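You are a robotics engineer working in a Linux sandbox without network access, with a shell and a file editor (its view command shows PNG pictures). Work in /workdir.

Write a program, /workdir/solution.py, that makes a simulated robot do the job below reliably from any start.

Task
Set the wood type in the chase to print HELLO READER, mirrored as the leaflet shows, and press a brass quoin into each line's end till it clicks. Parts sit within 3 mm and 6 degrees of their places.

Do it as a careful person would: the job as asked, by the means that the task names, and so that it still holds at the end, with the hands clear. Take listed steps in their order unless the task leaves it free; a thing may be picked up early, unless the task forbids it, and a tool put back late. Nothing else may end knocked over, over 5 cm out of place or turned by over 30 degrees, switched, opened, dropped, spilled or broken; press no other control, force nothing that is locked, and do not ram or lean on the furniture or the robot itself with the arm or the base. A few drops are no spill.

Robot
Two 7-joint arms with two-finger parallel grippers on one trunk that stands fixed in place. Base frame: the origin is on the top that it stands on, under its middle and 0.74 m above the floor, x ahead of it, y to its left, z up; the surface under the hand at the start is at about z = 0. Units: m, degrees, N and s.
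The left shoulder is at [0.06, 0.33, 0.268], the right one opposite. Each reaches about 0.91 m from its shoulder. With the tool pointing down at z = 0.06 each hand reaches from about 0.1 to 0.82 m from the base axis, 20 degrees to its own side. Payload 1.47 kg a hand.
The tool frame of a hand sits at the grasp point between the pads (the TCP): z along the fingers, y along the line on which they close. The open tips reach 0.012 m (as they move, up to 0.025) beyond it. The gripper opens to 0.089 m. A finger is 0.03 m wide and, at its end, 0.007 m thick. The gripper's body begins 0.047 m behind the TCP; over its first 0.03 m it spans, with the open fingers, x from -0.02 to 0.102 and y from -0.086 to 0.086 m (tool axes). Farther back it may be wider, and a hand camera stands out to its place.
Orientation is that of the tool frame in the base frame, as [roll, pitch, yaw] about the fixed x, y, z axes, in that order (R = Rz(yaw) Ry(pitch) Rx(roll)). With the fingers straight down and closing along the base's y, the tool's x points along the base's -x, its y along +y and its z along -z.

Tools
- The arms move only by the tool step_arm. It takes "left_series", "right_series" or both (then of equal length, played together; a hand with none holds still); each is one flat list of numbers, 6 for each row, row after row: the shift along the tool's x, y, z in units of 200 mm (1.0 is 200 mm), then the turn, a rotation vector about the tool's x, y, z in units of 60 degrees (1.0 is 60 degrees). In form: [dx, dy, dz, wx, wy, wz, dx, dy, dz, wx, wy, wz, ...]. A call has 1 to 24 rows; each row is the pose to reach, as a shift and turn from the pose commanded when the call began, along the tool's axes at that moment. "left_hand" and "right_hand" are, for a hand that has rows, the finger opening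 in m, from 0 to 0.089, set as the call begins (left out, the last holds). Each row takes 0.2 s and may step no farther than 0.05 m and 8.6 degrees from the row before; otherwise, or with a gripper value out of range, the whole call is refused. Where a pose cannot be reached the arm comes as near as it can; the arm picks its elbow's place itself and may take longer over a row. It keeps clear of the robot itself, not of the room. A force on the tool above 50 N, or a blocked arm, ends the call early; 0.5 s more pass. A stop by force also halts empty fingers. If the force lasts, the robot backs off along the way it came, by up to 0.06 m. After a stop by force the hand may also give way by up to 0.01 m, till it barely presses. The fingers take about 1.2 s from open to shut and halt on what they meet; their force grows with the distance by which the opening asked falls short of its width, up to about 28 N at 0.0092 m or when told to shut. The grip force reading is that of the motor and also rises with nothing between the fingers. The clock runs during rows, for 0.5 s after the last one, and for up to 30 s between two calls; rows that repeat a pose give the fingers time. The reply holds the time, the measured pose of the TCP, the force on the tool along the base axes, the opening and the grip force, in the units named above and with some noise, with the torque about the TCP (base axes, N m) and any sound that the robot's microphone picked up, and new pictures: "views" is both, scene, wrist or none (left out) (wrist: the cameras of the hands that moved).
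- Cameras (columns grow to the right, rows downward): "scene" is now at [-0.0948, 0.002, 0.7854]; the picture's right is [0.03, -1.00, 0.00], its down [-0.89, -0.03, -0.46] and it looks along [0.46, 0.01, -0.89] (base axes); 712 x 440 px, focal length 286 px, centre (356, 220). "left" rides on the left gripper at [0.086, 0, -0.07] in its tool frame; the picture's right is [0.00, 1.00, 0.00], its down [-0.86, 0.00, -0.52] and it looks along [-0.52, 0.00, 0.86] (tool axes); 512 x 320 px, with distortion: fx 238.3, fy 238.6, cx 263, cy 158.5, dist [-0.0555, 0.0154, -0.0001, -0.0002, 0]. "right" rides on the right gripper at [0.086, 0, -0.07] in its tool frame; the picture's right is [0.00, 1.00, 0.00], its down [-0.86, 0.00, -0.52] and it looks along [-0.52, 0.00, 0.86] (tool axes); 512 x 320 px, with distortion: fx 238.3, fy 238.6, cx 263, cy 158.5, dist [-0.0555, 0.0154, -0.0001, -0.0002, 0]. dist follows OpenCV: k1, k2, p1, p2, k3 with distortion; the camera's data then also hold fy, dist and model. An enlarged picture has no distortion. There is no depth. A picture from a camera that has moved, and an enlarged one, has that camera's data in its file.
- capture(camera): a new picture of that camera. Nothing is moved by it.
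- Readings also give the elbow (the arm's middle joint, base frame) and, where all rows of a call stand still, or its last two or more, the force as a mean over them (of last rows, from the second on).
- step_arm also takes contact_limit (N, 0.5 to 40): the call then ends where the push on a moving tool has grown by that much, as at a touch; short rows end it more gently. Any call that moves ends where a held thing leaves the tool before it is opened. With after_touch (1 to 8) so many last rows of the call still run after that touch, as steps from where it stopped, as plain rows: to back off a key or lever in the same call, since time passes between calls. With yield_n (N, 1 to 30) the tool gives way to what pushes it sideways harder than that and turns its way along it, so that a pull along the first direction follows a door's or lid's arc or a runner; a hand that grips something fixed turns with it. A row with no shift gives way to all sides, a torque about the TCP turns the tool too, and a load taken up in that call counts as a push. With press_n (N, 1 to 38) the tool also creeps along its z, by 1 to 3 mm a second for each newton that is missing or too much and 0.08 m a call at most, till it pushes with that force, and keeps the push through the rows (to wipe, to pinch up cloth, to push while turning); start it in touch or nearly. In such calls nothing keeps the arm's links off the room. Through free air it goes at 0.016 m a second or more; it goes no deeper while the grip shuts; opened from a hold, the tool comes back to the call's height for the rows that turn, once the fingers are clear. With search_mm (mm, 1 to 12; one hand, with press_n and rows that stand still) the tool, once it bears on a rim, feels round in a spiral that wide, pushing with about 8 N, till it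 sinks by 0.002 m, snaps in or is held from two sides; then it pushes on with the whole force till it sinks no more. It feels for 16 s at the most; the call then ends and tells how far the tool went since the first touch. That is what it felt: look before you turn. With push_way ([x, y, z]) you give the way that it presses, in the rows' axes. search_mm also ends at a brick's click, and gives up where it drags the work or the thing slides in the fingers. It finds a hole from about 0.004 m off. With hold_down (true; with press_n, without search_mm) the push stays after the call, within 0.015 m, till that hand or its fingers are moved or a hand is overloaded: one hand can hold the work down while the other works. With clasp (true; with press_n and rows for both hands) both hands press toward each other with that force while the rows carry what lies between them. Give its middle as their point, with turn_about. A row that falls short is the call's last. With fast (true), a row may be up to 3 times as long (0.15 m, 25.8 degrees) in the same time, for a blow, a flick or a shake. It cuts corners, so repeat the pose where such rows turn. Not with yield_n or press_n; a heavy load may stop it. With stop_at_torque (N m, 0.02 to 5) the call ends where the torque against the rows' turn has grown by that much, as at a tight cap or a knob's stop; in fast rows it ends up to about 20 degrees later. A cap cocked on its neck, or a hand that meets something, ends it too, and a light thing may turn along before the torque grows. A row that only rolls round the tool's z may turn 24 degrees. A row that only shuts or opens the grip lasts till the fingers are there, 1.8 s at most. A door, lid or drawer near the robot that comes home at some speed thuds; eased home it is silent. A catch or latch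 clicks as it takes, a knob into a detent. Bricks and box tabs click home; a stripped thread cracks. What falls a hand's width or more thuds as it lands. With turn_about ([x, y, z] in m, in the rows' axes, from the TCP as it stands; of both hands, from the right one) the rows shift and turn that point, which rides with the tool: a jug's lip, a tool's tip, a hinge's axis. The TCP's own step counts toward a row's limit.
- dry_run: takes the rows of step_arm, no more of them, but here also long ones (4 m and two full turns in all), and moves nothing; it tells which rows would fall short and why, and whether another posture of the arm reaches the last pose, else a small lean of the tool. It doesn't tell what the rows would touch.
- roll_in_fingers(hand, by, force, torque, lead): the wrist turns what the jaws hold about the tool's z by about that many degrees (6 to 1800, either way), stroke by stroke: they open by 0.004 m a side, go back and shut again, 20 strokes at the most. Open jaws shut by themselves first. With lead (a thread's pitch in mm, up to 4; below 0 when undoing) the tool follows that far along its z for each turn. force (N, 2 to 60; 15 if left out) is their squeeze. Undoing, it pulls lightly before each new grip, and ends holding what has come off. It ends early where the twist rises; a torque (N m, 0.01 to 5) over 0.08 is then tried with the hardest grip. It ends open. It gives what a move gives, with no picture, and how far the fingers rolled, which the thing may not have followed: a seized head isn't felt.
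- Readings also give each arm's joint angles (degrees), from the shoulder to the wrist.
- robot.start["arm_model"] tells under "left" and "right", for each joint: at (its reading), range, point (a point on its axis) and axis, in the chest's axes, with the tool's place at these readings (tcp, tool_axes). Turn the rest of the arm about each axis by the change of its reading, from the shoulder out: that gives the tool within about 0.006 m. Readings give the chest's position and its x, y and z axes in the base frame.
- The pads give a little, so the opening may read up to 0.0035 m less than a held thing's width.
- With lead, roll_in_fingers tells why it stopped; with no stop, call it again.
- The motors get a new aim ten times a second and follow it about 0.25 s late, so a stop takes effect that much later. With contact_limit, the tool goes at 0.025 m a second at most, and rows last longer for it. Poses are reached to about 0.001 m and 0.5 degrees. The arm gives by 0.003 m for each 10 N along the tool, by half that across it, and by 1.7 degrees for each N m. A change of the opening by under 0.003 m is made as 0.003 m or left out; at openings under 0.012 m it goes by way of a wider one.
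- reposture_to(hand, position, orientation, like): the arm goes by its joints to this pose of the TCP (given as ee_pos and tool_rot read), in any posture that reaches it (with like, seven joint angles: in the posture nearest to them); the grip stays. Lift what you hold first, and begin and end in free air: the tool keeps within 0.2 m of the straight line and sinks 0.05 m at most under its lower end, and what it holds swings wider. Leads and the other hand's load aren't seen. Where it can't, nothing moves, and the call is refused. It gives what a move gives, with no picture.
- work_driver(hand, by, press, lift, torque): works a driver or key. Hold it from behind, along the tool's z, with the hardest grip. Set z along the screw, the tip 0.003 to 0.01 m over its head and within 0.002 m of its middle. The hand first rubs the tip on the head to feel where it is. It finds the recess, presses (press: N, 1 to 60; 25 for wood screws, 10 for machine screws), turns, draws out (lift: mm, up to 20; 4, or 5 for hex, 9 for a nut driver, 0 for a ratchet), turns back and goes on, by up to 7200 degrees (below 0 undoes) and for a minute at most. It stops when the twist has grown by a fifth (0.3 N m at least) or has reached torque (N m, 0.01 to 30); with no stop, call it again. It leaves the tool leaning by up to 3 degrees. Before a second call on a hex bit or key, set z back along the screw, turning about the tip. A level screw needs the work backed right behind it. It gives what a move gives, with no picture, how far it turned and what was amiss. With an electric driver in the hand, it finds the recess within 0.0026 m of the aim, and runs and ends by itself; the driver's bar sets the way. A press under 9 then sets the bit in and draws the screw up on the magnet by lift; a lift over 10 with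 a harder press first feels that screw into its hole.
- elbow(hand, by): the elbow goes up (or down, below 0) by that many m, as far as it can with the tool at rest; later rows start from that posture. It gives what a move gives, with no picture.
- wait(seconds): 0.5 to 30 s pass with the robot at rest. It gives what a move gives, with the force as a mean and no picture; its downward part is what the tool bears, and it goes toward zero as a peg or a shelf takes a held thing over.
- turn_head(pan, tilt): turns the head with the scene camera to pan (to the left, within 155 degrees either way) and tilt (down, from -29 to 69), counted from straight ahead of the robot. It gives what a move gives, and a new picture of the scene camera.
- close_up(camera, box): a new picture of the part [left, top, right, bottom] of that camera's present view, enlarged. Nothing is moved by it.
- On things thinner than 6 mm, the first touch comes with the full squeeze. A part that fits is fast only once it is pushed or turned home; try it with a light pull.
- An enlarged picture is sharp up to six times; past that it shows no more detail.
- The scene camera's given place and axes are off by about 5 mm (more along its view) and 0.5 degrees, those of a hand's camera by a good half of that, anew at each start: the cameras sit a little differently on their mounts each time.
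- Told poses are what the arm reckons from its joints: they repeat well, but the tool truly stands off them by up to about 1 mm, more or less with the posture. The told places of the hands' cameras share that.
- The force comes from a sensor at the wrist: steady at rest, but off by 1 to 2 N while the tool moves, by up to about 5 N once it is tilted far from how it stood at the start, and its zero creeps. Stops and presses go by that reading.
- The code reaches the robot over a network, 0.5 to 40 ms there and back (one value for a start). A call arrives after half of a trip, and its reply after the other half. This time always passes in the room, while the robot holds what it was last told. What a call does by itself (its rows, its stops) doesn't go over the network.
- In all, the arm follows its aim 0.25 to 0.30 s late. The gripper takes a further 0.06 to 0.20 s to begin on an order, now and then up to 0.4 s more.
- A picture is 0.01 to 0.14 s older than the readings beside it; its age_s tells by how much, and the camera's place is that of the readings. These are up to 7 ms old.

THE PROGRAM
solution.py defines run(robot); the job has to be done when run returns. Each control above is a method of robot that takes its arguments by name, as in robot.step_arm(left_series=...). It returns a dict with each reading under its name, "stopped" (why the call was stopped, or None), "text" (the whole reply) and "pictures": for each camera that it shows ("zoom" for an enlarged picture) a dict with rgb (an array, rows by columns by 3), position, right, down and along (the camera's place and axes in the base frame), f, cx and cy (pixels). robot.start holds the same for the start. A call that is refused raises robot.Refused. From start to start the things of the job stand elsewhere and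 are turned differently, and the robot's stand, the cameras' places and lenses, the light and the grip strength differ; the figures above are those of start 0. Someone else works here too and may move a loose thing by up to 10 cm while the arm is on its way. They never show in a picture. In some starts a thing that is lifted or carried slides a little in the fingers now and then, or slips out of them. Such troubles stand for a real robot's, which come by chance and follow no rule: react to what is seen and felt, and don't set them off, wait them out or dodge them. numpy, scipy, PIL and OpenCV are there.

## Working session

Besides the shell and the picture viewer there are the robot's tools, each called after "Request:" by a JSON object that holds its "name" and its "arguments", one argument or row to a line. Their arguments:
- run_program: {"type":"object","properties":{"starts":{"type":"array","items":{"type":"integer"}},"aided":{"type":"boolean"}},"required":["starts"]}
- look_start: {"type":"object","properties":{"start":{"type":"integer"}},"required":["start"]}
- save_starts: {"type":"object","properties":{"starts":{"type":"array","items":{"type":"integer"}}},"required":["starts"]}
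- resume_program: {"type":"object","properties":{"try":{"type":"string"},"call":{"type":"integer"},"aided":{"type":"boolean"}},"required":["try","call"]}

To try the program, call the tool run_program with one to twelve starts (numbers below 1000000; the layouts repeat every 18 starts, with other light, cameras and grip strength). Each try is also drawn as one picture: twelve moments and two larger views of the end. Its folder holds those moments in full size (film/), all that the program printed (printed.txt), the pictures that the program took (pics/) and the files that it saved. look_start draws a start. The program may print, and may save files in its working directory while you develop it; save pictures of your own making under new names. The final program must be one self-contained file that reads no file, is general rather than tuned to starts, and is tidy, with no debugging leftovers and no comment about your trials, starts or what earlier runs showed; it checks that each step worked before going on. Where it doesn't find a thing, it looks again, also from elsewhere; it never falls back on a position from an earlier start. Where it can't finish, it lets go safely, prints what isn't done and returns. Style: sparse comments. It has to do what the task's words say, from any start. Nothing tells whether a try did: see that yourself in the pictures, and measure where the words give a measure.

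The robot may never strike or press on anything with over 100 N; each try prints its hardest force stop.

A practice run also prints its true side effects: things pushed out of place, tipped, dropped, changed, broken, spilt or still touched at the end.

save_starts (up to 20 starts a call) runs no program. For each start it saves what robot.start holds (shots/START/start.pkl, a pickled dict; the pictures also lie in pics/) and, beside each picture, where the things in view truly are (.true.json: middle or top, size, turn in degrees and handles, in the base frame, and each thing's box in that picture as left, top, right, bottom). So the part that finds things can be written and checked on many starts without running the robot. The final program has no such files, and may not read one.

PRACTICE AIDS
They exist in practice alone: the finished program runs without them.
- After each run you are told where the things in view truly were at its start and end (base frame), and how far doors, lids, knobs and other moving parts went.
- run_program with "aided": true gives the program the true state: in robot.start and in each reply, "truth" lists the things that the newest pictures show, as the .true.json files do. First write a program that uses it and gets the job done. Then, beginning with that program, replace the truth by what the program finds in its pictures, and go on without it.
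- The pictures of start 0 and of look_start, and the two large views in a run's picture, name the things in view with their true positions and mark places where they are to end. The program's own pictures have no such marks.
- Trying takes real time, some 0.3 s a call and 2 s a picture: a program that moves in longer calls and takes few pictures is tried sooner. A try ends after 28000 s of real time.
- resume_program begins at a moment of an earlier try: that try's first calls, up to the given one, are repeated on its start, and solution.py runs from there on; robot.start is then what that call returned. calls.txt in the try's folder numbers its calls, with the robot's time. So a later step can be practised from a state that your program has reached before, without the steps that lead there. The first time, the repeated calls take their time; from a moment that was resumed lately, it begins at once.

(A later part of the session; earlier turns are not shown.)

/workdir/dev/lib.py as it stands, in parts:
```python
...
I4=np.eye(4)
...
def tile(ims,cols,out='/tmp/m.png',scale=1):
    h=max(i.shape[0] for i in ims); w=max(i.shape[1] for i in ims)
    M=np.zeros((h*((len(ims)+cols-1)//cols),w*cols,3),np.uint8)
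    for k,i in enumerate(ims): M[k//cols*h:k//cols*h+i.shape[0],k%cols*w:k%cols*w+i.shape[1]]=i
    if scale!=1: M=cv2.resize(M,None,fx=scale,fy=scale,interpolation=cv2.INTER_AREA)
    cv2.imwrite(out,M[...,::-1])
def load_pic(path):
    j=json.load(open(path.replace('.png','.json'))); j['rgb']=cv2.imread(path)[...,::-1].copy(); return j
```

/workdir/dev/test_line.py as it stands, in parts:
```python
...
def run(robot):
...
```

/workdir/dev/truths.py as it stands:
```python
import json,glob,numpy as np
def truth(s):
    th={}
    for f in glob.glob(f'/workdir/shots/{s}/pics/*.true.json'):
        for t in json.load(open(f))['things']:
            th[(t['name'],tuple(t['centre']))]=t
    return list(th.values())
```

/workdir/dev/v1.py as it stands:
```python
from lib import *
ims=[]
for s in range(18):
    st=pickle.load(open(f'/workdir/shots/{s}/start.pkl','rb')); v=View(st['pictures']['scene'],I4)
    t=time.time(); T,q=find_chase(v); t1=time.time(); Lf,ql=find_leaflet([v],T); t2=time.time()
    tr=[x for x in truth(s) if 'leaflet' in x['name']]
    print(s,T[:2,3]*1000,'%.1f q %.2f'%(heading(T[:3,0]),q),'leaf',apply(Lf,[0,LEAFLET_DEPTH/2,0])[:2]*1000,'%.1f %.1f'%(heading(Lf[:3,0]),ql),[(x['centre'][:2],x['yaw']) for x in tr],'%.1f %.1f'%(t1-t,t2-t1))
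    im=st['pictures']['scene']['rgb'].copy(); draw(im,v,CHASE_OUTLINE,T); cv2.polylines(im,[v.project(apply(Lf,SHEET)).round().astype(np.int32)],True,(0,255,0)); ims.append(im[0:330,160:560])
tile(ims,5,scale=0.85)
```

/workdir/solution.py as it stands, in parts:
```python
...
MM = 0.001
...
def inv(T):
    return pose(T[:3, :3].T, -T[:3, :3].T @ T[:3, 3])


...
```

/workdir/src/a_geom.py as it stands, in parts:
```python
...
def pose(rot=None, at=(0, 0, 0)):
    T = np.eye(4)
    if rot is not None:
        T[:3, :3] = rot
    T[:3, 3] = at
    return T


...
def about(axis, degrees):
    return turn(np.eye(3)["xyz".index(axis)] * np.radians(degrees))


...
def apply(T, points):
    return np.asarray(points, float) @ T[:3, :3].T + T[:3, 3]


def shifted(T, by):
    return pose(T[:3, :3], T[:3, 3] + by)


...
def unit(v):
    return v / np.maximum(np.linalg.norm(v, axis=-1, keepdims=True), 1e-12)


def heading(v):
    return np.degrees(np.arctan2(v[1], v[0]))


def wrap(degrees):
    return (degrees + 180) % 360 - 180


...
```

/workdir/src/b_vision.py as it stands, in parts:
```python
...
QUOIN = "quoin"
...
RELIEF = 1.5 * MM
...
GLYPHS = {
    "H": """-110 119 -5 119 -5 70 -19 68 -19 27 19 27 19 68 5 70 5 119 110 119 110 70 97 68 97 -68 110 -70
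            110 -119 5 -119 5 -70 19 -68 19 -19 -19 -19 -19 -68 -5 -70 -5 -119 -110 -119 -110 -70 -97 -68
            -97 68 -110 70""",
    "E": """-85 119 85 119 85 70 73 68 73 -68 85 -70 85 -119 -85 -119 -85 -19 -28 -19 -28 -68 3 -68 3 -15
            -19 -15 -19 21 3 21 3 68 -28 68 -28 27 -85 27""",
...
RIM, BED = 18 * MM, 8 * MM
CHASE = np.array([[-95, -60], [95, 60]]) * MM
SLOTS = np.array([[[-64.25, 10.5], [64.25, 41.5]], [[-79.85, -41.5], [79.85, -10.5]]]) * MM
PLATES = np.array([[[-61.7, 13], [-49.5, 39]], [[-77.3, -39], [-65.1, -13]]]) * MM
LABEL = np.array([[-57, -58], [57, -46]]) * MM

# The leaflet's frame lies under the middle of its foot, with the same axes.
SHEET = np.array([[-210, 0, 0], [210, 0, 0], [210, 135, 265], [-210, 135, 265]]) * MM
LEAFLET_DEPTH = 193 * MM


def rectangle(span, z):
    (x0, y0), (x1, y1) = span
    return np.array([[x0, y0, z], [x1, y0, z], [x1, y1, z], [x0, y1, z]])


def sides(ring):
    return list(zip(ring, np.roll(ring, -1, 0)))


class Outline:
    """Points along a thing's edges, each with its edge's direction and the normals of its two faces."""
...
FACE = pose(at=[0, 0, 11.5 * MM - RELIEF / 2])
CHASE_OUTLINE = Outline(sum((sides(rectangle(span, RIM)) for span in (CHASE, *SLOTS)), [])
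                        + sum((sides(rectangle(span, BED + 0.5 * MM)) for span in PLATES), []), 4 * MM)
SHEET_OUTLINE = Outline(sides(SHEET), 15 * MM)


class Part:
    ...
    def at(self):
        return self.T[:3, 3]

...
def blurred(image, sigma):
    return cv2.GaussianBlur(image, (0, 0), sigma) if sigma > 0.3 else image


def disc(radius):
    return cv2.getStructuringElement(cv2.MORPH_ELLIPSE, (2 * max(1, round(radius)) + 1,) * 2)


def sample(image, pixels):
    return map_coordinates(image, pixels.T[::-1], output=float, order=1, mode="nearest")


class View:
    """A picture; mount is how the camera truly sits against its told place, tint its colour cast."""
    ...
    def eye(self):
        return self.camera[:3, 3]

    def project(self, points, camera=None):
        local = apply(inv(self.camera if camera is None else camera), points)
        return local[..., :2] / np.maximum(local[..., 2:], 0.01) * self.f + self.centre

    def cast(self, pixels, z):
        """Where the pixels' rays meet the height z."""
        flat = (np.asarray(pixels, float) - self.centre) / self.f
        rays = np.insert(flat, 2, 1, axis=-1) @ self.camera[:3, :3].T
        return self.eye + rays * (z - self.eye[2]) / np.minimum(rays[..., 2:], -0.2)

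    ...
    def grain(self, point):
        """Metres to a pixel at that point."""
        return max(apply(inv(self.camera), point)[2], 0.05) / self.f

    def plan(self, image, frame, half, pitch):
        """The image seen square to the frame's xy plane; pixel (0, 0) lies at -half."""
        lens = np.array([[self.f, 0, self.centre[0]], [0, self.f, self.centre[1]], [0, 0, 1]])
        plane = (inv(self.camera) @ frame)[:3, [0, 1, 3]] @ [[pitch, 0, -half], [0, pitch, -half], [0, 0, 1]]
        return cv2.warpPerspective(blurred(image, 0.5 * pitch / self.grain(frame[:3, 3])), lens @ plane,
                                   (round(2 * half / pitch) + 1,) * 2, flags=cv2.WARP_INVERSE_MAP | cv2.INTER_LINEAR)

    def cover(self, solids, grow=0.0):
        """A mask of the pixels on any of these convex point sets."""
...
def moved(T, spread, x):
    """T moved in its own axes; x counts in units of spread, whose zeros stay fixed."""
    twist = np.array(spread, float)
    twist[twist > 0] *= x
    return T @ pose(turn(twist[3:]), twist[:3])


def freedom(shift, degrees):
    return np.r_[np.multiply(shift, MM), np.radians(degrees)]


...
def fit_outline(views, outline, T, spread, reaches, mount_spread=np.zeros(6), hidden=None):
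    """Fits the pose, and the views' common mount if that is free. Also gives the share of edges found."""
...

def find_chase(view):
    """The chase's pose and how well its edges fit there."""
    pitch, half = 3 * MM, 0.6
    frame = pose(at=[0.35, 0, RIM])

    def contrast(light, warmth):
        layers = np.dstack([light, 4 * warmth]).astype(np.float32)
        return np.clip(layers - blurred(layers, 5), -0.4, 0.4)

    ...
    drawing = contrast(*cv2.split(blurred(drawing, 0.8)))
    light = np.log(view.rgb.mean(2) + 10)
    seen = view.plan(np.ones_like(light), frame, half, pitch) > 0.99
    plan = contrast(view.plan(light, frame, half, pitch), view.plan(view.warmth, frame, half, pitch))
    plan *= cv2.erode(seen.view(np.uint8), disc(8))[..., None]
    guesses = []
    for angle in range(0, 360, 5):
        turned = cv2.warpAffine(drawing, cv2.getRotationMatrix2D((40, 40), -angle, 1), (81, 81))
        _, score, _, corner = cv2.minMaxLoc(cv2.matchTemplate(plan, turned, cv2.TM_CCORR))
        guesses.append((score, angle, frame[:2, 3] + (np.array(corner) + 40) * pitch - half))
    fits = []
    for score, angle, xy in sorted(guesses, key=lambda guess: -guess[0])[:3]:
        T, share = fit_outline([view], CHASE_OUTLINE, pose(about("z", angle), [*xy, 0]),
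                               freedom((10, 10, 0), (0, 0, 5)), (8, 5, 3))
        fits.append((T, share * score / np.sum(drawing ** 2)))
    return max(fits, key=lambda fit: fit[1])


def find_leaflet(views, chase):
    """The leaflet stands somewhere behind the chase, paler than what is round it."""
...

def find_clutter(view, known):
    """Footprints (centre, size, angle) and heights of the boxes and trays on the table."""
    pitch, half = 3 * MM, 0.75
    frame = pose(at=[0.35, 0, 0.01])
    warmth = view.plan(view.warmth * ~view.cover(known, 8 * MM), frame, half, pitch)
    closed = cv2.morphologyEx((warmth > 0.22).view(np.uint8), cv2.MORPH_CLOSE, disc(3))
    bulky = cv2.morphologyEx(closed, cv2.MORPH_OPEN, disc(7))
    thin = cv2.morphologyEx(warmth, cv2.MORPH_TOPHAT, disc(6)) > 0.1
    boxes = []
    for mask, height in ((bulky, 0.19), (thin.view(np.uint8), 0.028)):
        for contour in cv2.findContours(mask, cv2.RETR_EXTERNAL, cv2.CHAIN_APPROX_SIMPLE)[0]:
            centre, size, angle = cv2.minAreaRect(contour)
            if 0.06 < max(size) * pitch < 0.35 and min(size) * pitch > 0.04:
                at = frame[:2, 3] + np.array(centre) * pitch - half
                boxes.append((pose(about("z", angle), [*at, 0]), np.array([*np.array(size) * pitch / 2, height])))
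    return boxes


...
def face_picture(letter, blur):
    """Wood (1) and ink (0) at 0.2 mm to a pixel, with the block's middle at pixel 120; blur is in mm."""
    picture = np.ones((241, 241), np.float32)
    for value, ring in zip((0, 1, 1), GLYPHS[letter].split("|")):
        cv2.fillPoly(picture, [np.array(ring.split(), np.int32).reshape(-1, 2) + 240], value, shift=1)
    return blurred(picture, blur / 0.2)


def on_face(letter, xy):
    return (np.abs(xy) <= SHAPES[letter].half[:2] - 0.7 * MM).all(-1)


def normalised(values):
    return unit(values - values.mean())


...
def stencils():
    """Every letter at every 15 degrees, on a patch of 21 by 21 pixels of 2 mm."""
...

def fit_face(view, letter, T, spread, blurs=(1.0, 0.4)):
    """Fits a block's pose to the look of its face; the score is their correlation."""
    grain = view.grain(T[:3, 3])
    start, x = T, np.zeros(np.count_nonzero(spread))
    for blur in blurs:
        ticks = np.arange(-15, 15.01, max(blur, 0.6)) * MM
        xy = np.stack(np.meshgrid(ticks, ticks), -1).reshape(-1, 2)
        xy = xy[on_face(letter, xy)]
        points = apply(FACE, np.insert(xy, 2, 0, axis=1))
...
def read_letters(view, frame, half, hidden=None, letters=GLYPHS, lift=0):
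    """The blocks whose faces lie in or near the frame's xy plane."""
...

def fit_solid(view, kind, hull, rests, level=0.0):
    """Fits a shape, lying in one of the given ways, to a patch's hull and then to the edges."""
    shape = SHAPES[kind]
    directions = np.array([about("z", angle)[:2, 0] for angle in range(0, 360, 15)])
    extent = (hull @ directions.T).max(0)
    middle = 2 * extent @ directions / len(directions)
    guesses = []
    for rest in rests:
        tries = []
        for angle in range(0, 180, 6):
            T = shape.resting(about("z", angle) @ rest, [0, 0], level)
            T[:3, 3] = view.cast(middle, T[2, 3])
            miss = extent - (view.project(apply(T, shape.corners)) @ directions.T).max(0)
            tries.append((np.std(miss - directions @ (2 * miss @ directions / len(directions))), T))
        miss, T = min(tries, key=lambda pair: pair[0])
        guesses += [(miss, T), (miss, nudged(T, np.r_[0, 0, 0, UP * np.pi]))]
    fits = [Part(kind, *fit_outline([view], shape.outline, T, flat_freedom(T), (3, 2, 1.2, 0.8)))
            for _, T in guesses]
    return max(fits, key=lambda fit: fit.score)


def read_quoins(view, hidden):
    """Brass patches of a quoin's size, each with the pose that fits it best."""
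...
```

View /tmp/m.png

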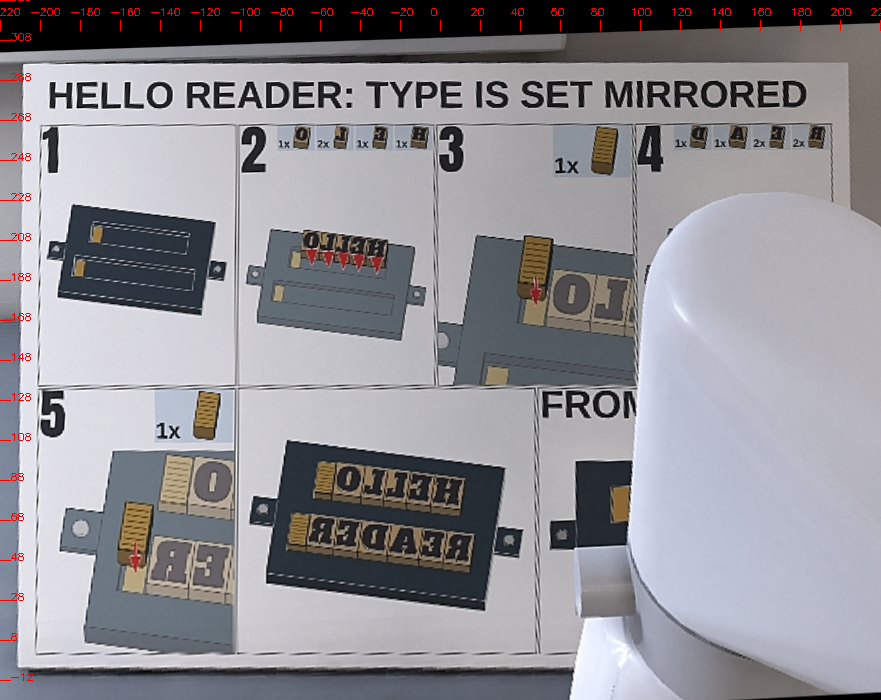

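```bash
cd /workdir/dev && cat > v2.py <<'E'
from lib import *
ims=[]
flat=Outline(sides(rectangle([[-.21,0],[.21,.297]],0)),0.008)
for s,k,tr in ((20,0,2),(30,0,12),(21,0,3),(25,0,7)):
    L=pickle.load(open(f'/workdir/runs/009_start{s}/log.pkl','rb')); v=View(L[k]['pic'],I4)
    C,q=find_chase(v); T,_=find_leaflet([v],C)
    F,q=fit_outline([v],flat,T@pose(about('x',63)),freedom((20,20,20),(5,5,5)),(15,10,6,4,3))
    print(s,q,F[:3,3]*1000,np.degrees(np.arcsin(F[2,1])),heading(F[:3,0]),[(x['centre'],x['yaw']) for x in truth(tr) if 'leaflet' in x['name']],T[:3,3]*1000)
    im=v.plan(v.rgb,F@pose(at=[0,0.1485,0]),0.22,0.001)[::-1].astype(np.uint8).copy(); ims.append(im[55:385])
L=pickle.load(open('/workdir/runs/008_start0/log.pkl','rb')); v=View(L[3]['pic'],I4)
T=pose(about('z',-92),[0.588,-0.02,0])@pose(at=[0,-LEAFLET_DEPTH/2,0])
F,q=fit_outline([v],flat,T@pose(about('x',63)),freedom((20,20,20),(5,5,5)),(20,15,10,6,4,3,2)); print(q,F[:3,3]*1000,np.degrees(np.arcsin(F[2,1])),T[:3,3])
im=v.plan(v.rgb,F@pose(at=[0,0.1485,0]),0.22,0.001)[::-1].astype(np.uint8).copy(); ims.append(im[55:385])
p=load_pic('/workdir/runs/003_start0/pics/010_zoom.png'); v=View(p,I4)
F,q=fit_outline([v],flat,T@pose(about('x',63)),freedom((20,20,20),(5,5,5)),(20,15,10,6,4,3,2)); print(q,F[:3,3]*1000,np.degrees(np.arcsin(F[2,1])),T[:3,3])
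im=v.plan(v.rgb,F@pose(at=[0,0.1485,0]),0.22,0.001)[::-1].astype(np.uint8).copy(); ims.append(im[55:385])
tile(ims,3)
E
sed -i 's/cv2.matchTemplate(plan, turned, cv2.TM_CCORR))/cv2.matchTemplate(plan, turned, cv2.TM_CCORR_NORMED))/; s/fits.append((T, share \* score \/ np.sum(drawing \*\* 2)))/fits.append((T, share * score))/' ../src/b_vision.py; python3 v2.py; python3 v1.py 2>&1 | cut -c1-150; python3 v2.py >/dev/null
```

```text
20 0.8286485486596049 [445.51 -24.11  15.01] 58.67821736360914 -43.841388645167754 [([0.519, 0.047, 0.133], -45.0)] [471.75 -17.88   0.  ]
30 0.8962002961274877 [ 506.43 -234.24    6.96] 58.847575858348286 -87.69591516140848 [] [ 518.04 -237.53    0.  ]
21 0.9624057822789579 [ 553.98 -150.05   13.86] 59.986741574011916 -44.39384334784248 [([0.632, -0.082, 0.133], -45.0)] [ 574.51 -141.33    0.  ]
25 0.9173714676944901 [470.2  106.22  17.06] 57.287707559986934 -88.4346804452629 [([0.571, 0.11, 0.133], -88.0)] [492.85 102.82   0.  ]
0.6329787457644568 [486.95 -21.64   2.  ] 58.0393456022419 [ 0.49 -0.02  0.  ]
0.7227237247163457 [487.05 -21.09   1.82] 57.838087844262894 [ 0.49 -0.02  0.  ]
0 [313.37  14.29] -89.6 q 0.21 leaf [585.12 -19.76] -89.6 33.2 [] 1.3 1.1
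1 [317.94  13.96] -90.1 q 0.19 leaf [649.42  16.67] -91.6 30.6 [([0.632, 0.025], -90.0)] 1.2 1.1
2 [ 276.02 -104.42] -45.1 q 0.34 leaf [310.27 265.6 ] -36.1 23.7 [([0.519, 0.047], -45.0)] 1.2 1.0
3 [ 362.75 -179.13] -44.5 q 0.36 leaf [640.38 -71.28] -46.0 28.1 [([0.632, -0.082], -45.0)] 1.2 1.0
4 [319.86  28.43] -90.5 q 0.28 leaf [622.08 111.27] -89.0 30.4 [([0.612, 0.102], -90.0)] 1.2 1.0
5 [566.17  -3.86] -89.7 q 0.14 leaf [747.24  80.07] -89.7 19.9 [([0.593, 0.112], -91.0)] 1.2 1.1
6 [312.85 125.51] -90.0 q 0.22 leaf [639.31 121.93] -91.5 32.3 [([0.628, 0.115], -91.0)] 1.2 1.0
7 [311.67  21.44] -90.3 q 0.22 leaf [573.53 108.02] -87.3 37.4 [([0.571, 0.11], -88.0)] 1.2 1.0
8 [317.42  71.38] -90.6 q 0.38 leaf [608.11  -5.17] -92.1 41.8 [] 1.2 1.0
9 [318.1   19.72] -90.1 q 0.27 leaf [624.15 -45.59] -94.6 36.4 [([0.615, -0.043], -95.0)] 1.1 1.1
10 [313.29  18.4 ] -90.5 q 0.32 leaf [599.42 -11.11] -93.5 30.2 [([0.597, -0.002], -94.0)] 1.0 0.8
11 [ 280.51 -122.11] -45.0 q 0.38 leaf [574.67  38.34] -46.5 28.4 [([0.565, 0.041], -44.0)] 1.1 1.1
12 [ 309.87 -265.01] -90.3 q 0.27 leaf [ 601.58 -223.16] -88.8 36.1 [] 1.1 1.0
13 [311.38 117.36] -89.9 q 0.39 leaf [622.97  21.28] -88.4 35.0 [([0.622, 0.021], -89.0)] 1.2 1.1
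14 [315.51  23.7 ] -89.9 q 0.21 leaf [616.47  27.17] -95.9 21.1 [([0.611, 0.026], -95.0)] 1.3 1.0
15 [ 351.24 -189.95] -45.6 q 0.36 leaf [618.48 -46.74] -41.1 24.6 [([0.626, -0.043], -41.0)] 1.2 1.2
16 [ 354.82 -179.64] -45.5 q 0.35 leaf [559.71  12.31] -53.0 31.1 [([0.539, 0.003], -51.0)] 1.4 1.1
17 [316.27  21.08] -89.9 q 0.19 leaf [622.67  90.5 ] -89.9 30.2 [] 1.3 1.2
```

View /tmp/m.png

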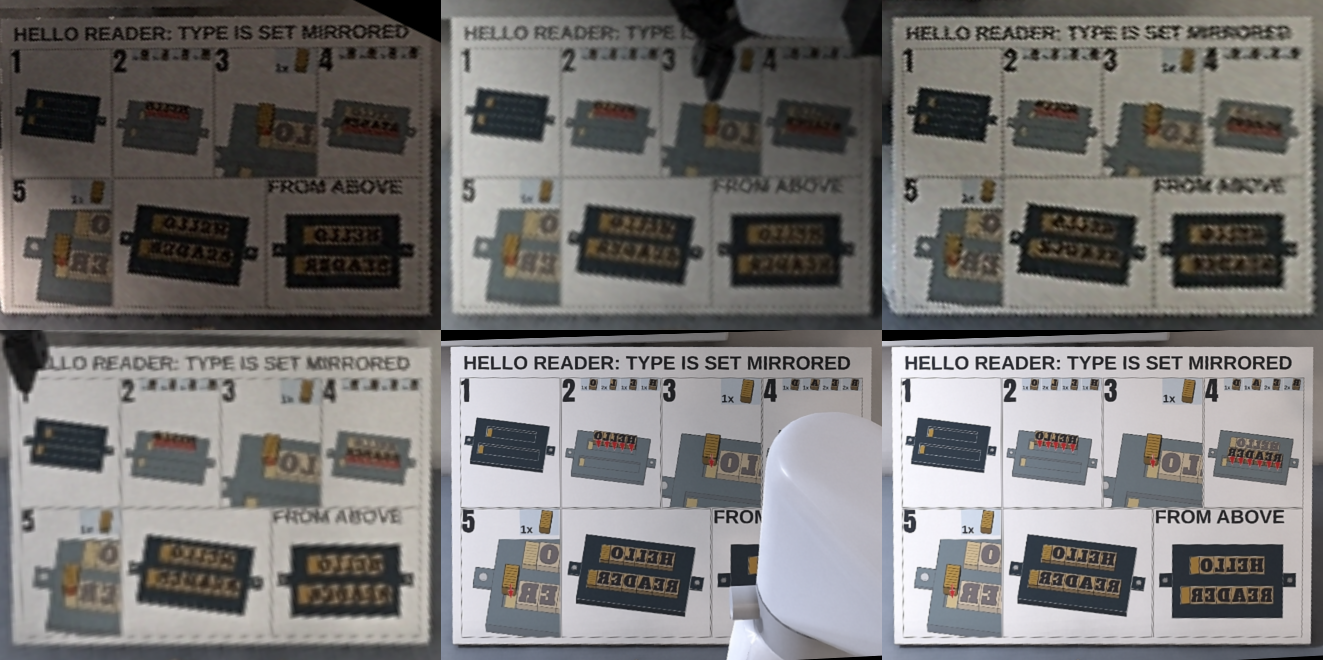

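```bash
cd /workdir && python3 - <<'E'
s=open('src/b_vision.py').read()
s=s.replace('''# The leaflet's frame lies under the middle of its foot, with the same axes.
SHEET = np.array([[-210, 0, 0], [210, 0, 0], [210, 135, 265], [-210, 135, 265]]) * MM
LEAFLET_DEPTH = 193 * MM
''','''# The leaflet's frame lies at the middle of its foot. Its page leans back and bears three dark drawings.
PAGE = pose(about("x", 58.5), [0, 0, 2 * MM])
SHEET = np.array([[-213, 0], [213, 0], [213, 303], [-213, 303]]) * MM
DRAWINGS = np.array([[[-189, 231], [-113, 221], [-120, 175], [-195, 186]],
                     [[-78, 113], [34, 100], [23, 29], [-89, 43]],
                     [[71, 102], [183, 102], [183, 28], [71, 28]]]) * MM
LEAFLET_DEPTH = 193 * MM
''')
s=s.replace('''SHEET_OUTLINE = Outline(sides(SHEET), 15 * MM)
''','''LEAFLET_OUTLINE = Outline(sum((sides(apply(PAGE, np.insert(ring, 2, 0, axis=1))) for ring in (SHEET, *DRAWINGS)), []),
                          20 * MM)
LEAFLET = np.vstack([apply(PAGE, np.insert(SHEET, 2, 0, axis=1)), rectangle([SHEET[0], [SHEET[1, 0], LEAFLET_DEPTH]], 0)])
''')
a=s.index('def find_chase'); b=s.index('def find_clutter')
s=s[:a]+'''def chase_guesses(view):
    """The likeliest poses of the chase, best first."""
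    pitch, half = 3 * MM, 0.6
    frame = pose(at=[0.35, 0, RIM])

    def contrast(light, warmth):
        layers = np.dstack([light, 4 * warmth]).astype(np.float32)
        return np.clip(layers - blurred(layers, 4), -0.4, 0.4)

    drawing = np.zeros((81, 81, 2), np.float32)
    for span, value in ((CHASE, (-0.35, -0.08)), *((slot, (-0.45, -0.08)) for slot in SLOTS),
                        *((plate, (0.2, 0.3)) for plate in PLATES), (LABEL, (0.25, 0))):
        cv2.fillConvexPoly(drawing, ((rectangle(span, 0)[:, :2] / pitch + 40) * 16).astype(np.int32), value, shift=4)
    drawing = contrast(*cv2.split(blurred(drawing, 0.8)))
    light = np.log(view.rgb.mean(2) + 10)
    seen = view.plan(np.ones_like(light), frame, half, pitch) > 0.99
    plan = contrast(view.plan(light, frame, half, pitch), view.plan(view.warmth, frame, half, pitch))
    plan = np.where(cv2.erode(seen.view(np.uint8), disc(8))[..., None], plan, np.float32(0.1))
    angles = range(0, 360, 5)
    scores = np.array([cv2.matchTemplate(plan, cv2.warpAffine(drawing, cv2.getRotationMatrix2D((40, 40), -angle, 1), (81, 81)),
                                         cv2.TM_CCORR_NORMED) for angle in angles])
    for _ in range(4):
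        i, row, column = np.unravel_index(scores.argmax(), scores.shape)
        yield pose(about("z", angles[i]), [*(frame[:2, 3] + (np.array([column, row]) + 40) * pitch - half), 0])
        scores[:, max(row - 8, 0):row + 9, max(column - 8, 0):column + 9] = 0


def find_leaflet(views, chase):
    """Searches behind the chase for the pale page; gives its pose and the share of its edges that show."""
    grid = np.stack(np.meshgrid(np.arange(-0.3, 0.3, 0.006), np.arange(0.08, 0.36, 0.005), [0.0]), -1).reshape(-1, 3)
    paper = np.cross(PAGE[:3, 2], LEAFLET_OUTLINE.tangents) * 6 * MM
    lights = [blurred(np.log(view.rgb.mean(2) + 10), 0.8) for view in views]
    fits = []
    for angle in np.arange(-16, 16.1, 2):
        turned, score = pose(about("z", angle)), 0
        for view, light in zip(views, lights):
            pale, dark = (cv2.remap(light, view.project(apply(chase, apply(turned, points) + grid[:, None])).astype(np.float32),
                                    None, cv2.INTER_LINEAR, borderValue=np.nan)
                          for points in (LEAFLET_OUTLINE.points + paper, LEAFLET_OUTLINE.points - paper))
            score = score + np.nansum(np.tanh((pale - dark) / 0.3), axis=1)
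        fits.append((chase @ shifted(turned, grid[score.argmax()]), score.max() / len(paper)))
    return max(fits, key=lambda fit: fit[1])


'''+s[b:]
open('src/b_vision.py','w').write(s)
E
cd dev; cat > v1.py <<'E'
from lib import *
ims=[]
for s in range(18):
    st=pickle.load(open(f'/workdir/shots/{s}/start.pkl','rb')); v=View(st['pictures']['scene'],I4)
    t=time.time(); F=[fit_outline([v],CHASE_OUTLINE,T,freedom((10,10,0),(0,0,5)),(8,5,3)) for T in chase_guesses(v)]; T,q=max(F,key=lambda f:f[1]); t1=time.time(); Lf,ql=find_leaflet([v],T); t2=time.time()
    Lf,q2=fit_outline([v],LEAFLET_OUTLINE,Lf,freedom((10,10,0),(0,0,3)),(8,5))
    tr=[x for x in truth(s) if 'leaflet' in x['name']]
    print(s,T[:2,3]*1000,'%.1f'%heading(T[:3,0]),np.array([f[1] for f in F]),'leaf',apply(Lf,[0,LEAFLET_DEPTH/2,0])[:2]*1000,'%.1f %.2f %.2f'%(heading(Lf[:3,0]),ql,q2),[(x['centre'][:2],x['yaw']) for x in tr],'%.1f %.1f'%(t1-t,t2-t1))
E
python3 v1.py
cat > v3.py <<'E'
from lib import *
ims=[]
for s,lay in ((20,2),(21,3),(25,7),(30,12)):
    L=pickle.load(open(f'/workdir/runs/009_start{s}/log.pkl','rb')); v=View(L[0]['pic'],I4); tint={l['cam']:View(l['pic'],I4).tint for l in L if l['tag']=='wide'}
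    C,q=max([fit_outline([v],CHASE_OUTLINE,T,freedom((10,10,0),(0,0,5)),(8,5,3)) for T in chase_guesses(v)],key=lambda f:f[1])
    Lf,ql=find_leaflet([View(l['pic'],I4) for l in L if l['tag']=='wide'],C)
    TR=truth(lay)
    for l in L[1:]:
        if l['tag']=='wide': continue
        v=View(l['pic'],I4,tint[l['cam']]); t=time.time(); hid=v.cover([apply(Lf,LEAFLET)],0.0)
        c=v.cast(v.size/2,0.0222); half=np.abs(v.cast([[0,0],v.size,[0,v.size[1]],[v.size[0],0]],0.022)-c).max()
        P=read_letters(v,pose(at=c),half,hid); t1=time.time()
        hid|=v.cover([apply(p.T,p.shape.corners) for p in P],0.001)
        Q=read_quoins(v,hid)
        o=[]
        for p in P+Q:
            m=min(TR,key=lambda x:np.linalg.norm(np.array(x['centre'][:2])-p.at[:2])); d=np.linalg.norm(np.array(m['centre'][:2])-p.at[:2])*1000
            yaw=heading(p.T[:3,0]) if p.kind!=QUOIN else heading(-p.T[:3,2])
            ok=m['name'].split()[1]==p.kind.lower()
            o.append('%s%.2f%s'%(p.kind[0],p.score,'' if ok and d<20 and abs(wrap(yaw-m['yaw']))<5 else '(%s %.0f %.0f %.1f)'%(m['name'][7:9],d,wrap(yaw-m['yaw']),p.T[2,0])))
        print(s,l['cam'],'%.2f'%(v.grain(c)*1000),' '.join(o),'%.1f %.1f'%(t1-t,time.time()-t1))
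E
python3 v3.py
```

```text
0 [308.47  14.46] -90.2 [0.55 0.41 0.48 0.28] leaf [581.73 -20.19] -91.5 0.67 0.62 [] 1.5 2.8
1 [317.94  13.96] -90.1 [0.68 0.34 0.28 0.43] leaf [641.76  17.12] -90.4 0.79 0.78 [([0.632, 0.025], -90.0)] 1.5 2.8
2 [ 276.02 -104.42] -45.1 [0.71 0.3  0.17 0.37] leaf [520.31  56.1 ] -45.2 0.77 0.69 [([0.519, 0.047], -45.0)] 1.4 3.5
3 [ 362.75 -179.13] -44.5 [0.76 0.32 0.42 0.35] leaf [647.77 -76.61] -44.4 0.76 0.83 [([0.632, -0.082], -45.0)] 1.3 2.9
4 [319.86  28.43] -90.5 [0.77 0.29 0.28 0.3 ] leaf [615.56 110.19] -90.7 0.69 0.70 [([0.612, 0.102], -90.0)] 1.4 3.0
5 [315.24   9.01] -89.8 [0.2  0.64 0.23 0.41] leaf [602.39 100.39] -90.7 0.70 0.68 [([0.593, 0.112], -91.0)] 1.3 3.0
6 [312.84 125.53] -90.0 [0.72 0.25 0.43 0.45] leaf [630.4  120.18] -91.3 0.83 0.73 [([0.628, 0.115], -91.0)] 1.4 3.2
7 [311.67  21.44] -90.3 [0.76 0.21 0.15 0.3 ] leaf [565.2  110.34] -88.4 0.83 0.66 [([0.571, 0.11], -88.0)] 1.4 2.8
8 [317.42  71.38] -90.6 [0.77 0.16 0.2  0.4 ] leaf [600.48  -2.33] -92.5 0.77 0.60 [] 1.3 2.8
9 [318.1   19.72] -90.1 [0.77 0.42 0.18 0.46] leaf [616.   -43.74] -94.5 0.88 0.71 [([0.615, -0.043], -95.0)] 1.4 2.9
10 [313.29  18.4 ] -90.5 [0.79 0.24 0.25 0.4 ] leaf [591.67  -4.32] -94.6 0.72 0.58 [([0.597, -0.002], -94.0)] 1.3 2.9
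11 [ 280.51 -122.11] -45.0 [0.83 0.18 0.23 0.23] leaf [564.52  30.67] -43.8 0.83 0.68 [([0.565, 0.041], -44.0)] 1.5 3.1
12 [ 309.82 -265.07] -90.2 [0.69 0.51 0.53 0.33] leaf [ 595.67 -224.04] -88.5 0.73 0.54 [] 1.5 3.1
13 [311.38 117.36] -89.9 [0.74 0.36 0.43 0.32] leaf [615.24  18.54] -88.5 0.83 0.66 [([0.622, 0.021], -89.0)] 1.3 2.8
14 [315.51  23.7 ] -89.9 [0.64 0.21 0.37 0.43] leaf [621.66  29.06] -95.5 0.64 0.66 [([0.611, 0.026], -95.0)] 1.3 2.8
15 [ 351.24 -189.95] -45.6 [0.78 0.27 0.39 0.23] leaf [630.29 -53.37] -41.0 0.78 0.78 [([0.626, -0.043], -41.0)] 1.4 3.3
16 [ 354.82 -179.64] -45.5 [0.79 0.27 0.26 0.35] leaf [546.35   3.51] -51.0 0.88 0.66 [([0.539, 0.003], -51.0)] 1.3 3.1
17 [316.26  21.08] -89.9 [0.64 0.29 0.36 0.32] leaf [614.55  90.61] -90.8 0.66 0.70 [] 1.5 3.0
Still running in the background as job /tmp/bash_jobs.1000/f3572de56697 (pid 2147).
```

```bash
cd /workdir; J=/tmp/bash_jobs.1000/f3572de56697; cat $J/rc 2>/dev/null; tail -n +19 $J/stdout | cut -c1-220; cat $J/stderr; ps aux | grep v3.py | head -3
```

```text
0
20 scene 1.33 P0.98(d  75 -85 0.0) O0.99(o  5 -180 0.0) F0.98 H0.98 D0.99 R0.98 A0.98 B0.98(o  85 -167 0.0) E0.97 L0.97 L0.98 E0.97 R0.97 A0.80(ll 9 -76 0.0) E0.94 P0.77(ll 11 -97 0.0) q0.84 q0.90 q0.53(o  90 99 0.0) q0.
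20 scene 0.63 E0.97 L0.98 D0.98 R0.97 q0.80 q0.43(o  85 -76 0.0) 11.4 0.7
20 scene 0.63 L0.98 A0.97 E0.97 F0.98 E0.98 R0.97 R0.97 q0.78 16.4 0.7
20 scene 0.56 P0.98(d  76 -85 0.0) B0.95(o  85 -167 0.0) O0.96 E0.98 q0.44(o  85 103 0.0) 9.5 0.2
20 scene 0.56 B0.96(o  85 -168 0.0) H0.97 q0.48(o  84 58 0.0) 8.2 0.2
20 left 0.93 D0.99 O0.97(o  2 -180 0.0) E0.96 L0.98 q0.77 q0.46(o  97 14 -1.0) q0.47(o  90 15 -1.0) 15.6 0.5
20 right 0.94 D0.99 L0.97 O0.95(o  3 -179 0.0) R0.96 E0.95 B0.79(d  30 89 0.0) A0.78(o  28 -164 0.0) q0.76 13.0 0.2
21 scene 1.60 P0.98 D0.97 B0.98(r  88 43 0.0) R0.97 R0.97 L0.96 O0.98 E0.96 L0.96 A0.97 F0.95 E0.95 E0.96 H0.96 A0.82(f  89 -75 0.0) P0.77(f  224 124 0.0) F0.76(uo 100 -131 0.0) L0.76(f  31 176 0.0) A0.75(f  194 108 0.0)
21 scene 0.77 L0.98 R0.97 E0.97 E0.98 q0.50(l  98 38 -0.0) q0.56(r  86 -145 -0.0) 11.0 0.5
21 scene 0.77 R0.97 E0.98 F0.98 L0.99 A0.99 E0.97 q0.88 q0.50(l  98 -142 -0.0) q0.50(r  86 35 -0.0) 21.4 0.8
21 scene 0.66 R0.97 P0.99 D0.98 B0.98(r  88 43 0.0) H0.92 9.1 0.0
21 scene 0.66 O0.96 B0.98(r  88 42 0.0) 8.5 0.0
21 left 0.94 P0.99 R0.98 D0.99 L0.98 B0.99(r  85 43 0.0) E0.98 18.2 0.4
21 right 0.94 P0.98 R0.97 R0.97 D0.99 L0.99 E0.98 B0.92(r  85 43 0.0) 16.6 0.0
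25 scene 1.55 D0.97 L0.96 B0.97(o  69 -99 0.0) A0.97 R0.96 H0.96 O0.98(o  5 179 0.0) F0.97( k 109 -6 0.0) E0.96 L0.97 E0.96 E0.95 P0.97(e  58 57 0.0) P0.77( k 48 -75 0.0) F0.78(d  29 -104 0.0) P0.77(o  78 82 0.0) L0.77(n
25 scene 0.74 H0.97 L0.98 B0.97(o  69 -99 0.0) P0.98(e  59 55 0.0) D0.98 O0.97 E0.97 14.8 0.0
25 scene 0.74 H0.97 L0.98 E0.97 R0.97 E0.97 A0.98 L0.99 O0.97 q0.82 20.1 0.3
25 scene 0.65 L0.98 4.7 0.0
25 scene 0.65 F0.98( k 109 -5 0.0) L0.98 q0.81 7.1 0.3
25 left 0.93 H0.98 O0.97 P0.98(e  53 55 0.0) A0.98 R0.97 B0.97(o  76 -99 0.0) E0.97 q0.50(o  89 80 -1.0) 20.9 0.2
25 right 0.94 H0.95 F0.97( k 105 -5 0.0) B0.98(o  69 -100 0.0) R0.97 L0.97 A0.97 O0.97 E0.96 E0.96 q0.54(o  87 -105 -0.0) 18.2 0.2
30 scene 1.60 B0.97 R0.96 P0.95 A0.96 L0.96 E0.96 L0.95 F0.96(l  75 -48 0.0) R0.96 E0.93 P0.83(l  23 -169 0.0) A0.80(l  165 -89 0.0) P0.81(p  25 150 0.0) A0.82(r  24 -103 0.0) P0.78(a  26 60 0.0) A0.76(e  24 23 0.0) F0.7
30 scene 0.78 L0.98 A0.96 E0.95 R0.96 E0.93 P0.79(l  23 -170 0.0) P0.77(a  25 59 0.0) q0.80 9.1 0.5
30 scene 0.78 L0.96 E0.95 F0.97(l  75 -47 0.0) E0.95 F0.79(n  50 -54 0.0) L0.75(n  149 -177 0.0) L0.76(n  50 138 0.0) F0.77(n  174 80 0.0) F0.76(n  174 80 0.0) 48.1 0.0
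30 scene 0.64 P0.98 L0.98 D0.97 B0.98 E0.98 R0.97 R0.97 P0.79(l  23 -170 0.0) A0.77(r  25 -104 0.0) A0.77(r  25 -104 0.0) q0.73 18.2 0.7
30 scene 0.64 R0.96 A0.77(r  25 -103 0.0) A0.77(r  25 -103 0.0) 9.1 0.0
30 left 0.94 P0.99 B0.99 H0.98 9.8 0.0
30 right 0.94 B0.98 P0.97 R0.97 H0.94 R0.76(b  24 180 0.0) q0.66(r  66 171 -0.0) q0.62(uo 84 -99 0.0) q0.93 11.8 0.5
agent     2292  0.0  0.0   4320  2624 ?        S    03:41   0:00 grep v3.py
```

```bash
cd /workdir/dev && cat > v4.py <<'E'
from lib import *
import cProfile,pstats
L=pickle.load(open('/workdir/runs/009_start30/log.pkl','rb')); l=L[4]
v=View(l['pic'],I4,View(L[0]['pic'],I4).tint); c=v.cast(v.size/2,0.0222)
stencils()
cProfile.run('P=read_letters(v,pose(at=c),0.3)','/tmp/prof'); pstats.Stats('/tmp/prof').sort_stats('cumtime').print_stats(14)
a=np.random.rand(4000,441).astype(np.float32); b=np.random.rand(441,240).astype(np.float32); t=time.time(); [a@b for _ in range(10)]; print((time.time()-t)/10)
E
timeout 200 python3 v4.py | cut -c1-150 | tail -24
```

```text
         18597093 function calls in 79.967 seconds

   Ordered by: cumulative time
   List reduced from 170 to 14 due to restriction <14>

   ncalls  tottime  percall  cumtime  percall filename:lineno(function)
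        1    0.000    0.000   79.967   79.967 {built-in method builtins.exec}
        1    0.000    0.000   79.966   79.966 <string>:1(<module>)
        1    0.523    0.523   79.966   79.966 /workdir/src/b_vision.py:394(read_letters)
     3519    4.553    0.001   78.692    0.022 /workdir/src/b_vision.py:363(fit_face)
   245775    4.534    0.000   63.481    0.000 /workdir/src/b_vision.py:380(misses)
   259851    0.448    0.000   19.816    0.000 /workdir/src/b_vision.py:132(sample)
   252813    8.141    0.000   16.394    0.000 /workdir/src/b_vision.py:156(project)
   259851   15.756    0.000   15.756    0.000 {built-in method scipy.ndimage._nd_image.geometric_transform}
   516186   11.497    0.000   11.647    0.000 /workdir/src/a_geom.py:45(apply)
   252813    0.986    0.000    9.807    0.000 /workdir/src/b_vision.py:345(normalised)
   252813    2.908    0.000    9.302    0.000 /workdir/src/b_vision.py:191(moved)
   259851    1.570    0.000    4.669    0.000 /workdir/src/a_geom.py:64(unit)
   252813    0.313    0.000    4.298    0.000 {method 'mean' of 'numpy.ndarray' objects}


0.015122461318969726
```

```bash
cd /workdir && python3 - <<'E'
s=open('src/b_vision.py').read()
a=s.index('def fit_face'); b=s.index('def fit_solid')
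s=s[:a]+'''def fit_face(view, letter, T, spread, blur):
    """Fits a block's pose to the look of its face, blurred by so many mm; the score is their correlation."""
    grain = view.grain(T[:3, 3])
    ticks = np.arange(-15, 15.01, 1.5 * blur) * MM
    xy = np.stack(np.meshgrid(ticks, ticks), -1).reshape(-1, 2)
    xy = xy[on_face(letter, xy)]
    points = apply(FACE, np.insert(xy, 2, 0, axis=1))
    sight = unit(apply(inv(T @ FACE), view.eye))
    smear = sight[:2] / max(sight[2], 0.4) * RELIEF / 2
    picture = face_picture(letter, round(float(np.hypot(blur, 0.7 * grain / MM)), 1))
    wanted = normalised(np.minimum(*(sample(picture, (xy + s) / (0.2 * MM) + 120) for s in (smear, -smear))))
    low = np.clip(view.project(T[:3, 3]) - 0.035 / grain, 0, view.size - 2).astype(int)
    high = low + int(0.07 / grain) + 2
    image = blurred(view.wood[low[1]:high[1], low[0]:high[0]], blur * MM / grain)

    def misses(x):
        return 30 * (normalised(sample(image, view.project(apply(moved(T, spread, x), points)) - low)) - wanted)

    x = np.zeros(np.count_nonzero(spread))
    for _ in range(8):
        miss = misses(x)
        J = np.array([(misses(x + d) - miss) / 0.01 for d in np.eye(len(x)) * 0.01])
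        step = np.linalg.solve(J @ J.T + np.eye(len(x)), J @ miss + x)
        x = x - step
        if np.abs(step).max() < 0.01:
            break
    return Part(letter, moved(T, spread, x), 1 - np.sum(misses(x) ** 2) / 1800)


def read_letters(view, frame, half, hidden, letters=GLYPHS, spread=freedom((5, 5, 0), (0, 0, 15))):
    """The blocks whose faces lie in or near the frame's xy plane."""
    pitch = 2 * MM
    names, masks, patterns = stencils()
    plan, warmth, shown = (view.plan(image, frame, half + 10 * pitch, pitch)
                           for image in (view.wood, view.warmth, (~hidden).astype(np.float32)))
    mean, square = cv2.blur(plan, (13, 13)), cv2.blur(plan ** 2, (13, 13))
    likely = (cv2.blur(warmth, (13, 13)) > 0.03) & (square > 1.04 * mean ** 2) & (cv2.erode(shown, disc(6)) > 0.9)
    cells = np.argwhere(likely[10:-10, 10:-10])
    windows = np.lib.stride_tricks.sliding_window_view(plan, (21, 21))
    scores = np.zeros((len(cells), len(names)), np.float32)
    for first in range(0, len(cells), 4000):
        patches = windows[tuple(cells[first:first + 4000].T)].reshape(-1, 441)
        variance = patches ** 2 @ masks - (patches @ masks) ** 2 / masks.sum(0)
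        scores[first:first + 4000] = patches @ patterns / np.sqrt(np.maximum(variance, 1))
    scores *= [letter in letters for letter, _ in names]
    best, parts = scores.max(1, initial=0), []
    for _ in range(60):
        if best.max(initial=0) < 0.76:
            break
        distance = np.linalg.norm(cells - cells[best.argmax()], axis=1) * pitch
        near = np.flatnonzero(distance < 4 * MM)
        ranking, tried, fits = scores[near].max(0), [], []
        for i in np.argsort(-ranking)[:8]:
            letter, angle = names[i]
            if ranking[i] > ranking.max() - 0.12 and not any(letter == a and abs(wrap(angle - b)) < 40 for a, b in tried):
                tried.append(names[i])
                xy = cells[near[scores[near, i].argmax()]][::-1] * pitch - half
                fits.append(fit_face(view, letter, frame @ pose(about("z", angle), [*xy, 0]) @ inv(FACE), spread, 1.0))
        fits = [fit_face(view, fit.kind, fit.T, spread, 0.45) for fit in fits if fit.score > 0.86]
        part = max(fits, key=lambda fit: fit.score, default=None)
        found = part is not None and part.score > 0.87
        DBG.append((best.max(),part.score if part else 0))
        if found:
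            parts.append(part)
        best[distance < (17 * MM if found else 7 * MM)] = 0
    return parts

DBG=[]
'''+s[b:]
open('src/b_vision.py','w').write(s)
E
cd dev; echo "D=np.array(DBG); print(np.sort(D[D[:,1]>0.87,0])[:20], np.sort(D[D[:,1]<=0.87,0])[::-1][:20], (D[:,1]<=0.87).sum(),np.sort(D[D[:,1]<=0.87,1])[::-1][:10])" >> v3.py; timeout 550 python3 v3.py | cut -c1-250
```

```text
20 scene 1.33 P0.98(d  75 -85 0.0) O0.99 F0.97 H0.98 D0.99 R0.98 A0.98 B0.98(o  85 -167 0.0) E0.97 L0.96 L0.98 E0.97 R0.96 E0.94 q0.84 q0.90 q0.53(o  90 99 0.0) q0.50(o  87 17 -1.0) 0.4 0.9
20 scene 0.63 E0.97 L0.98 D0.98 R0.96 q0.80 q0.43(o  85 -76 0.0) 0.1 0.8
20 scene 0.63 L0.98 A0.97 E0.97 F0.97 E0.98 R0.96 R0.97 q0.78 0.2 0.7
20 scene 0.56 P0.98(d  76 -85 0.0) B0.95(o  85 -167 0.0) O0.97 E0.98 q0.44(o  85 103 0.0) 0.1 0.2
20 scene 0.56 B0.96(o  85 -168 0.0) H0.97 q0.48(o  84 58 0.0) 0.1 0.3
20 left 0.93 D0.98 O0.97(o  2 -180 0.0) E0.96 L0.99 q0.77 q0.46(o  97 14 -1.0) q0.47(o  90 15 -1.0) 0.1 0.6
20 right 0.94 D0.99 L0.98 O0.96(o  3 -180 0.0) R0.96 E0.95 q0.76 0.2 0.2
21 scene 1.60 P0.98 D0.97 B0.97(r  88 43 0.0) R0.97 R0.97 L0.96 O0.98 E0.95 L0.96 A0.97 F0.94 E0.95 E0.95 H0.96(h  2 -180 0.0) q0.86(uo 2 -21 -1.0) q0.79 0.4 0.5
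21 scene 0.77 L0.98 R0.97 E0.97 E0.98 q0.50(l  98 38 -0.0) q0.56(r  86 -145 -0.0) 0.1 0.5
21 scene 0.77 R0.97 E0.97 F0.98 L0.98 A0.99 E0.97 q0.88 q0.50(l  98 -142 -0.0) q0.50(r  86 35 -0.0) 0.1 0.8
21 scene 0.66 R0.97 P0.99 D0.98 B0.98(r  88 43 0.0) H0.92(h  3 -180 0.0) 0.1 0.0
21 scene 0.66 O0.96(o  1 179 0.0) B0.98(r  88 42 0.0) 0.1 0.0
21 left 0.94 P0.99 R0.98 D0.99 L0.99 B0.99(r  85 43 0.0) E0.98 0.1 0.4
21 right 0.94 P0.98 R0.97 R0.97 D0.99 L0.99 E0.98 B0.92(r  85 43 0.0) 0.1 0.0
25 scene 1.55 D0.97 L0.96 B0.97(o  69 -99 0.0) A0.97 R0.95 H0.96 O0.98(o  5 179 0.0) F0.96( k 109 -6 0.0) E0.97 L0.97 E0.97 E0.95 P0.97(e  58 57 0.0) q0.85 q0.87 0.4 0.5
25 scene 0.74 H0.97 L0.99 B0.97(o  69 -99 0.0) P0.98(e  59 55 0.0) D0.98 O0.97(o  5 179 0.0) E0.96 0.1 0.0
25 scene 0.74 H0.97 L0.98 E0.97 R0.97 E0.97 A0.98 L0.98 q0.82 0.1 0.3
25 scene 0.65 L0.99 0.0 0.0
25 scene 0.65 F0.98( k 109 -5 0.0) L0.98 q0.81 0.0 0.3
25 left 0.93 H0.98 O0.97 P0.98(e  53 55 0.0) A0.98 R0.97 B0.97(o  76 -99 0.0) E0.97 q0.50(o  89 80 -1.0) 0.2 0.2
25 right 0.94 H0.96 F0.97( k 105 -5 0.0) B0.97(o  69 -100 0.0) R0.97 L0.97 A0.97 O0.97 E0.96 E0.96 q0.54(o  87 -105 -0.0) 0.2 0.2
30 scene 1.60 B0.96 R0.95 P0.94 A0.96 L0.96 E0.96 L0.96 F0.94(l  75 -48 0.0) R0.96 E0.94 q0.86 q0.57(r  63 -11 -1.0) q0.58(uo 86 -13 -1.0) q0.69 0.3 1.0
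30 scene 0.78 L0.98 A0.96 E0.95 R0.96 E0.94 q0.80 0.1 0.5
30 scene 0.78 L0.97 E0.95 F0.96(l  75 -48 0.0) E0.94 0.2 0.0
30 scene 0.64 P0.98 L0.98 D0.97 B0.98 E0.98 R0.96 R0.97 q0.73 0.2 0.8
30 scene 0.64 R0.96 0.1 0.0
30 left 0.94 P0.99 B0.98 H0.98(h  6 -180 0.0) 0.1 0.0
30 right 0.94 B0.99 P0.97 R0.97 q0.66(r  66 171 -0.0) q0.62(uo 84 -99 0.0) q0.93 0.1 0.5
[0.81 0.82 0.82 0.82 0.82 0.82 0.84 0.84 0.84 0.84 0.85 0.85 0.86 0.86 0.86 0.86 0.86 0.87 0.87 0.87] [0.82 0.82 0.81 0.8  0.78 0.77 0.76 0.76] 8 [0.83 0.   0.   0.   0.   0.   0.   0.  ]
```

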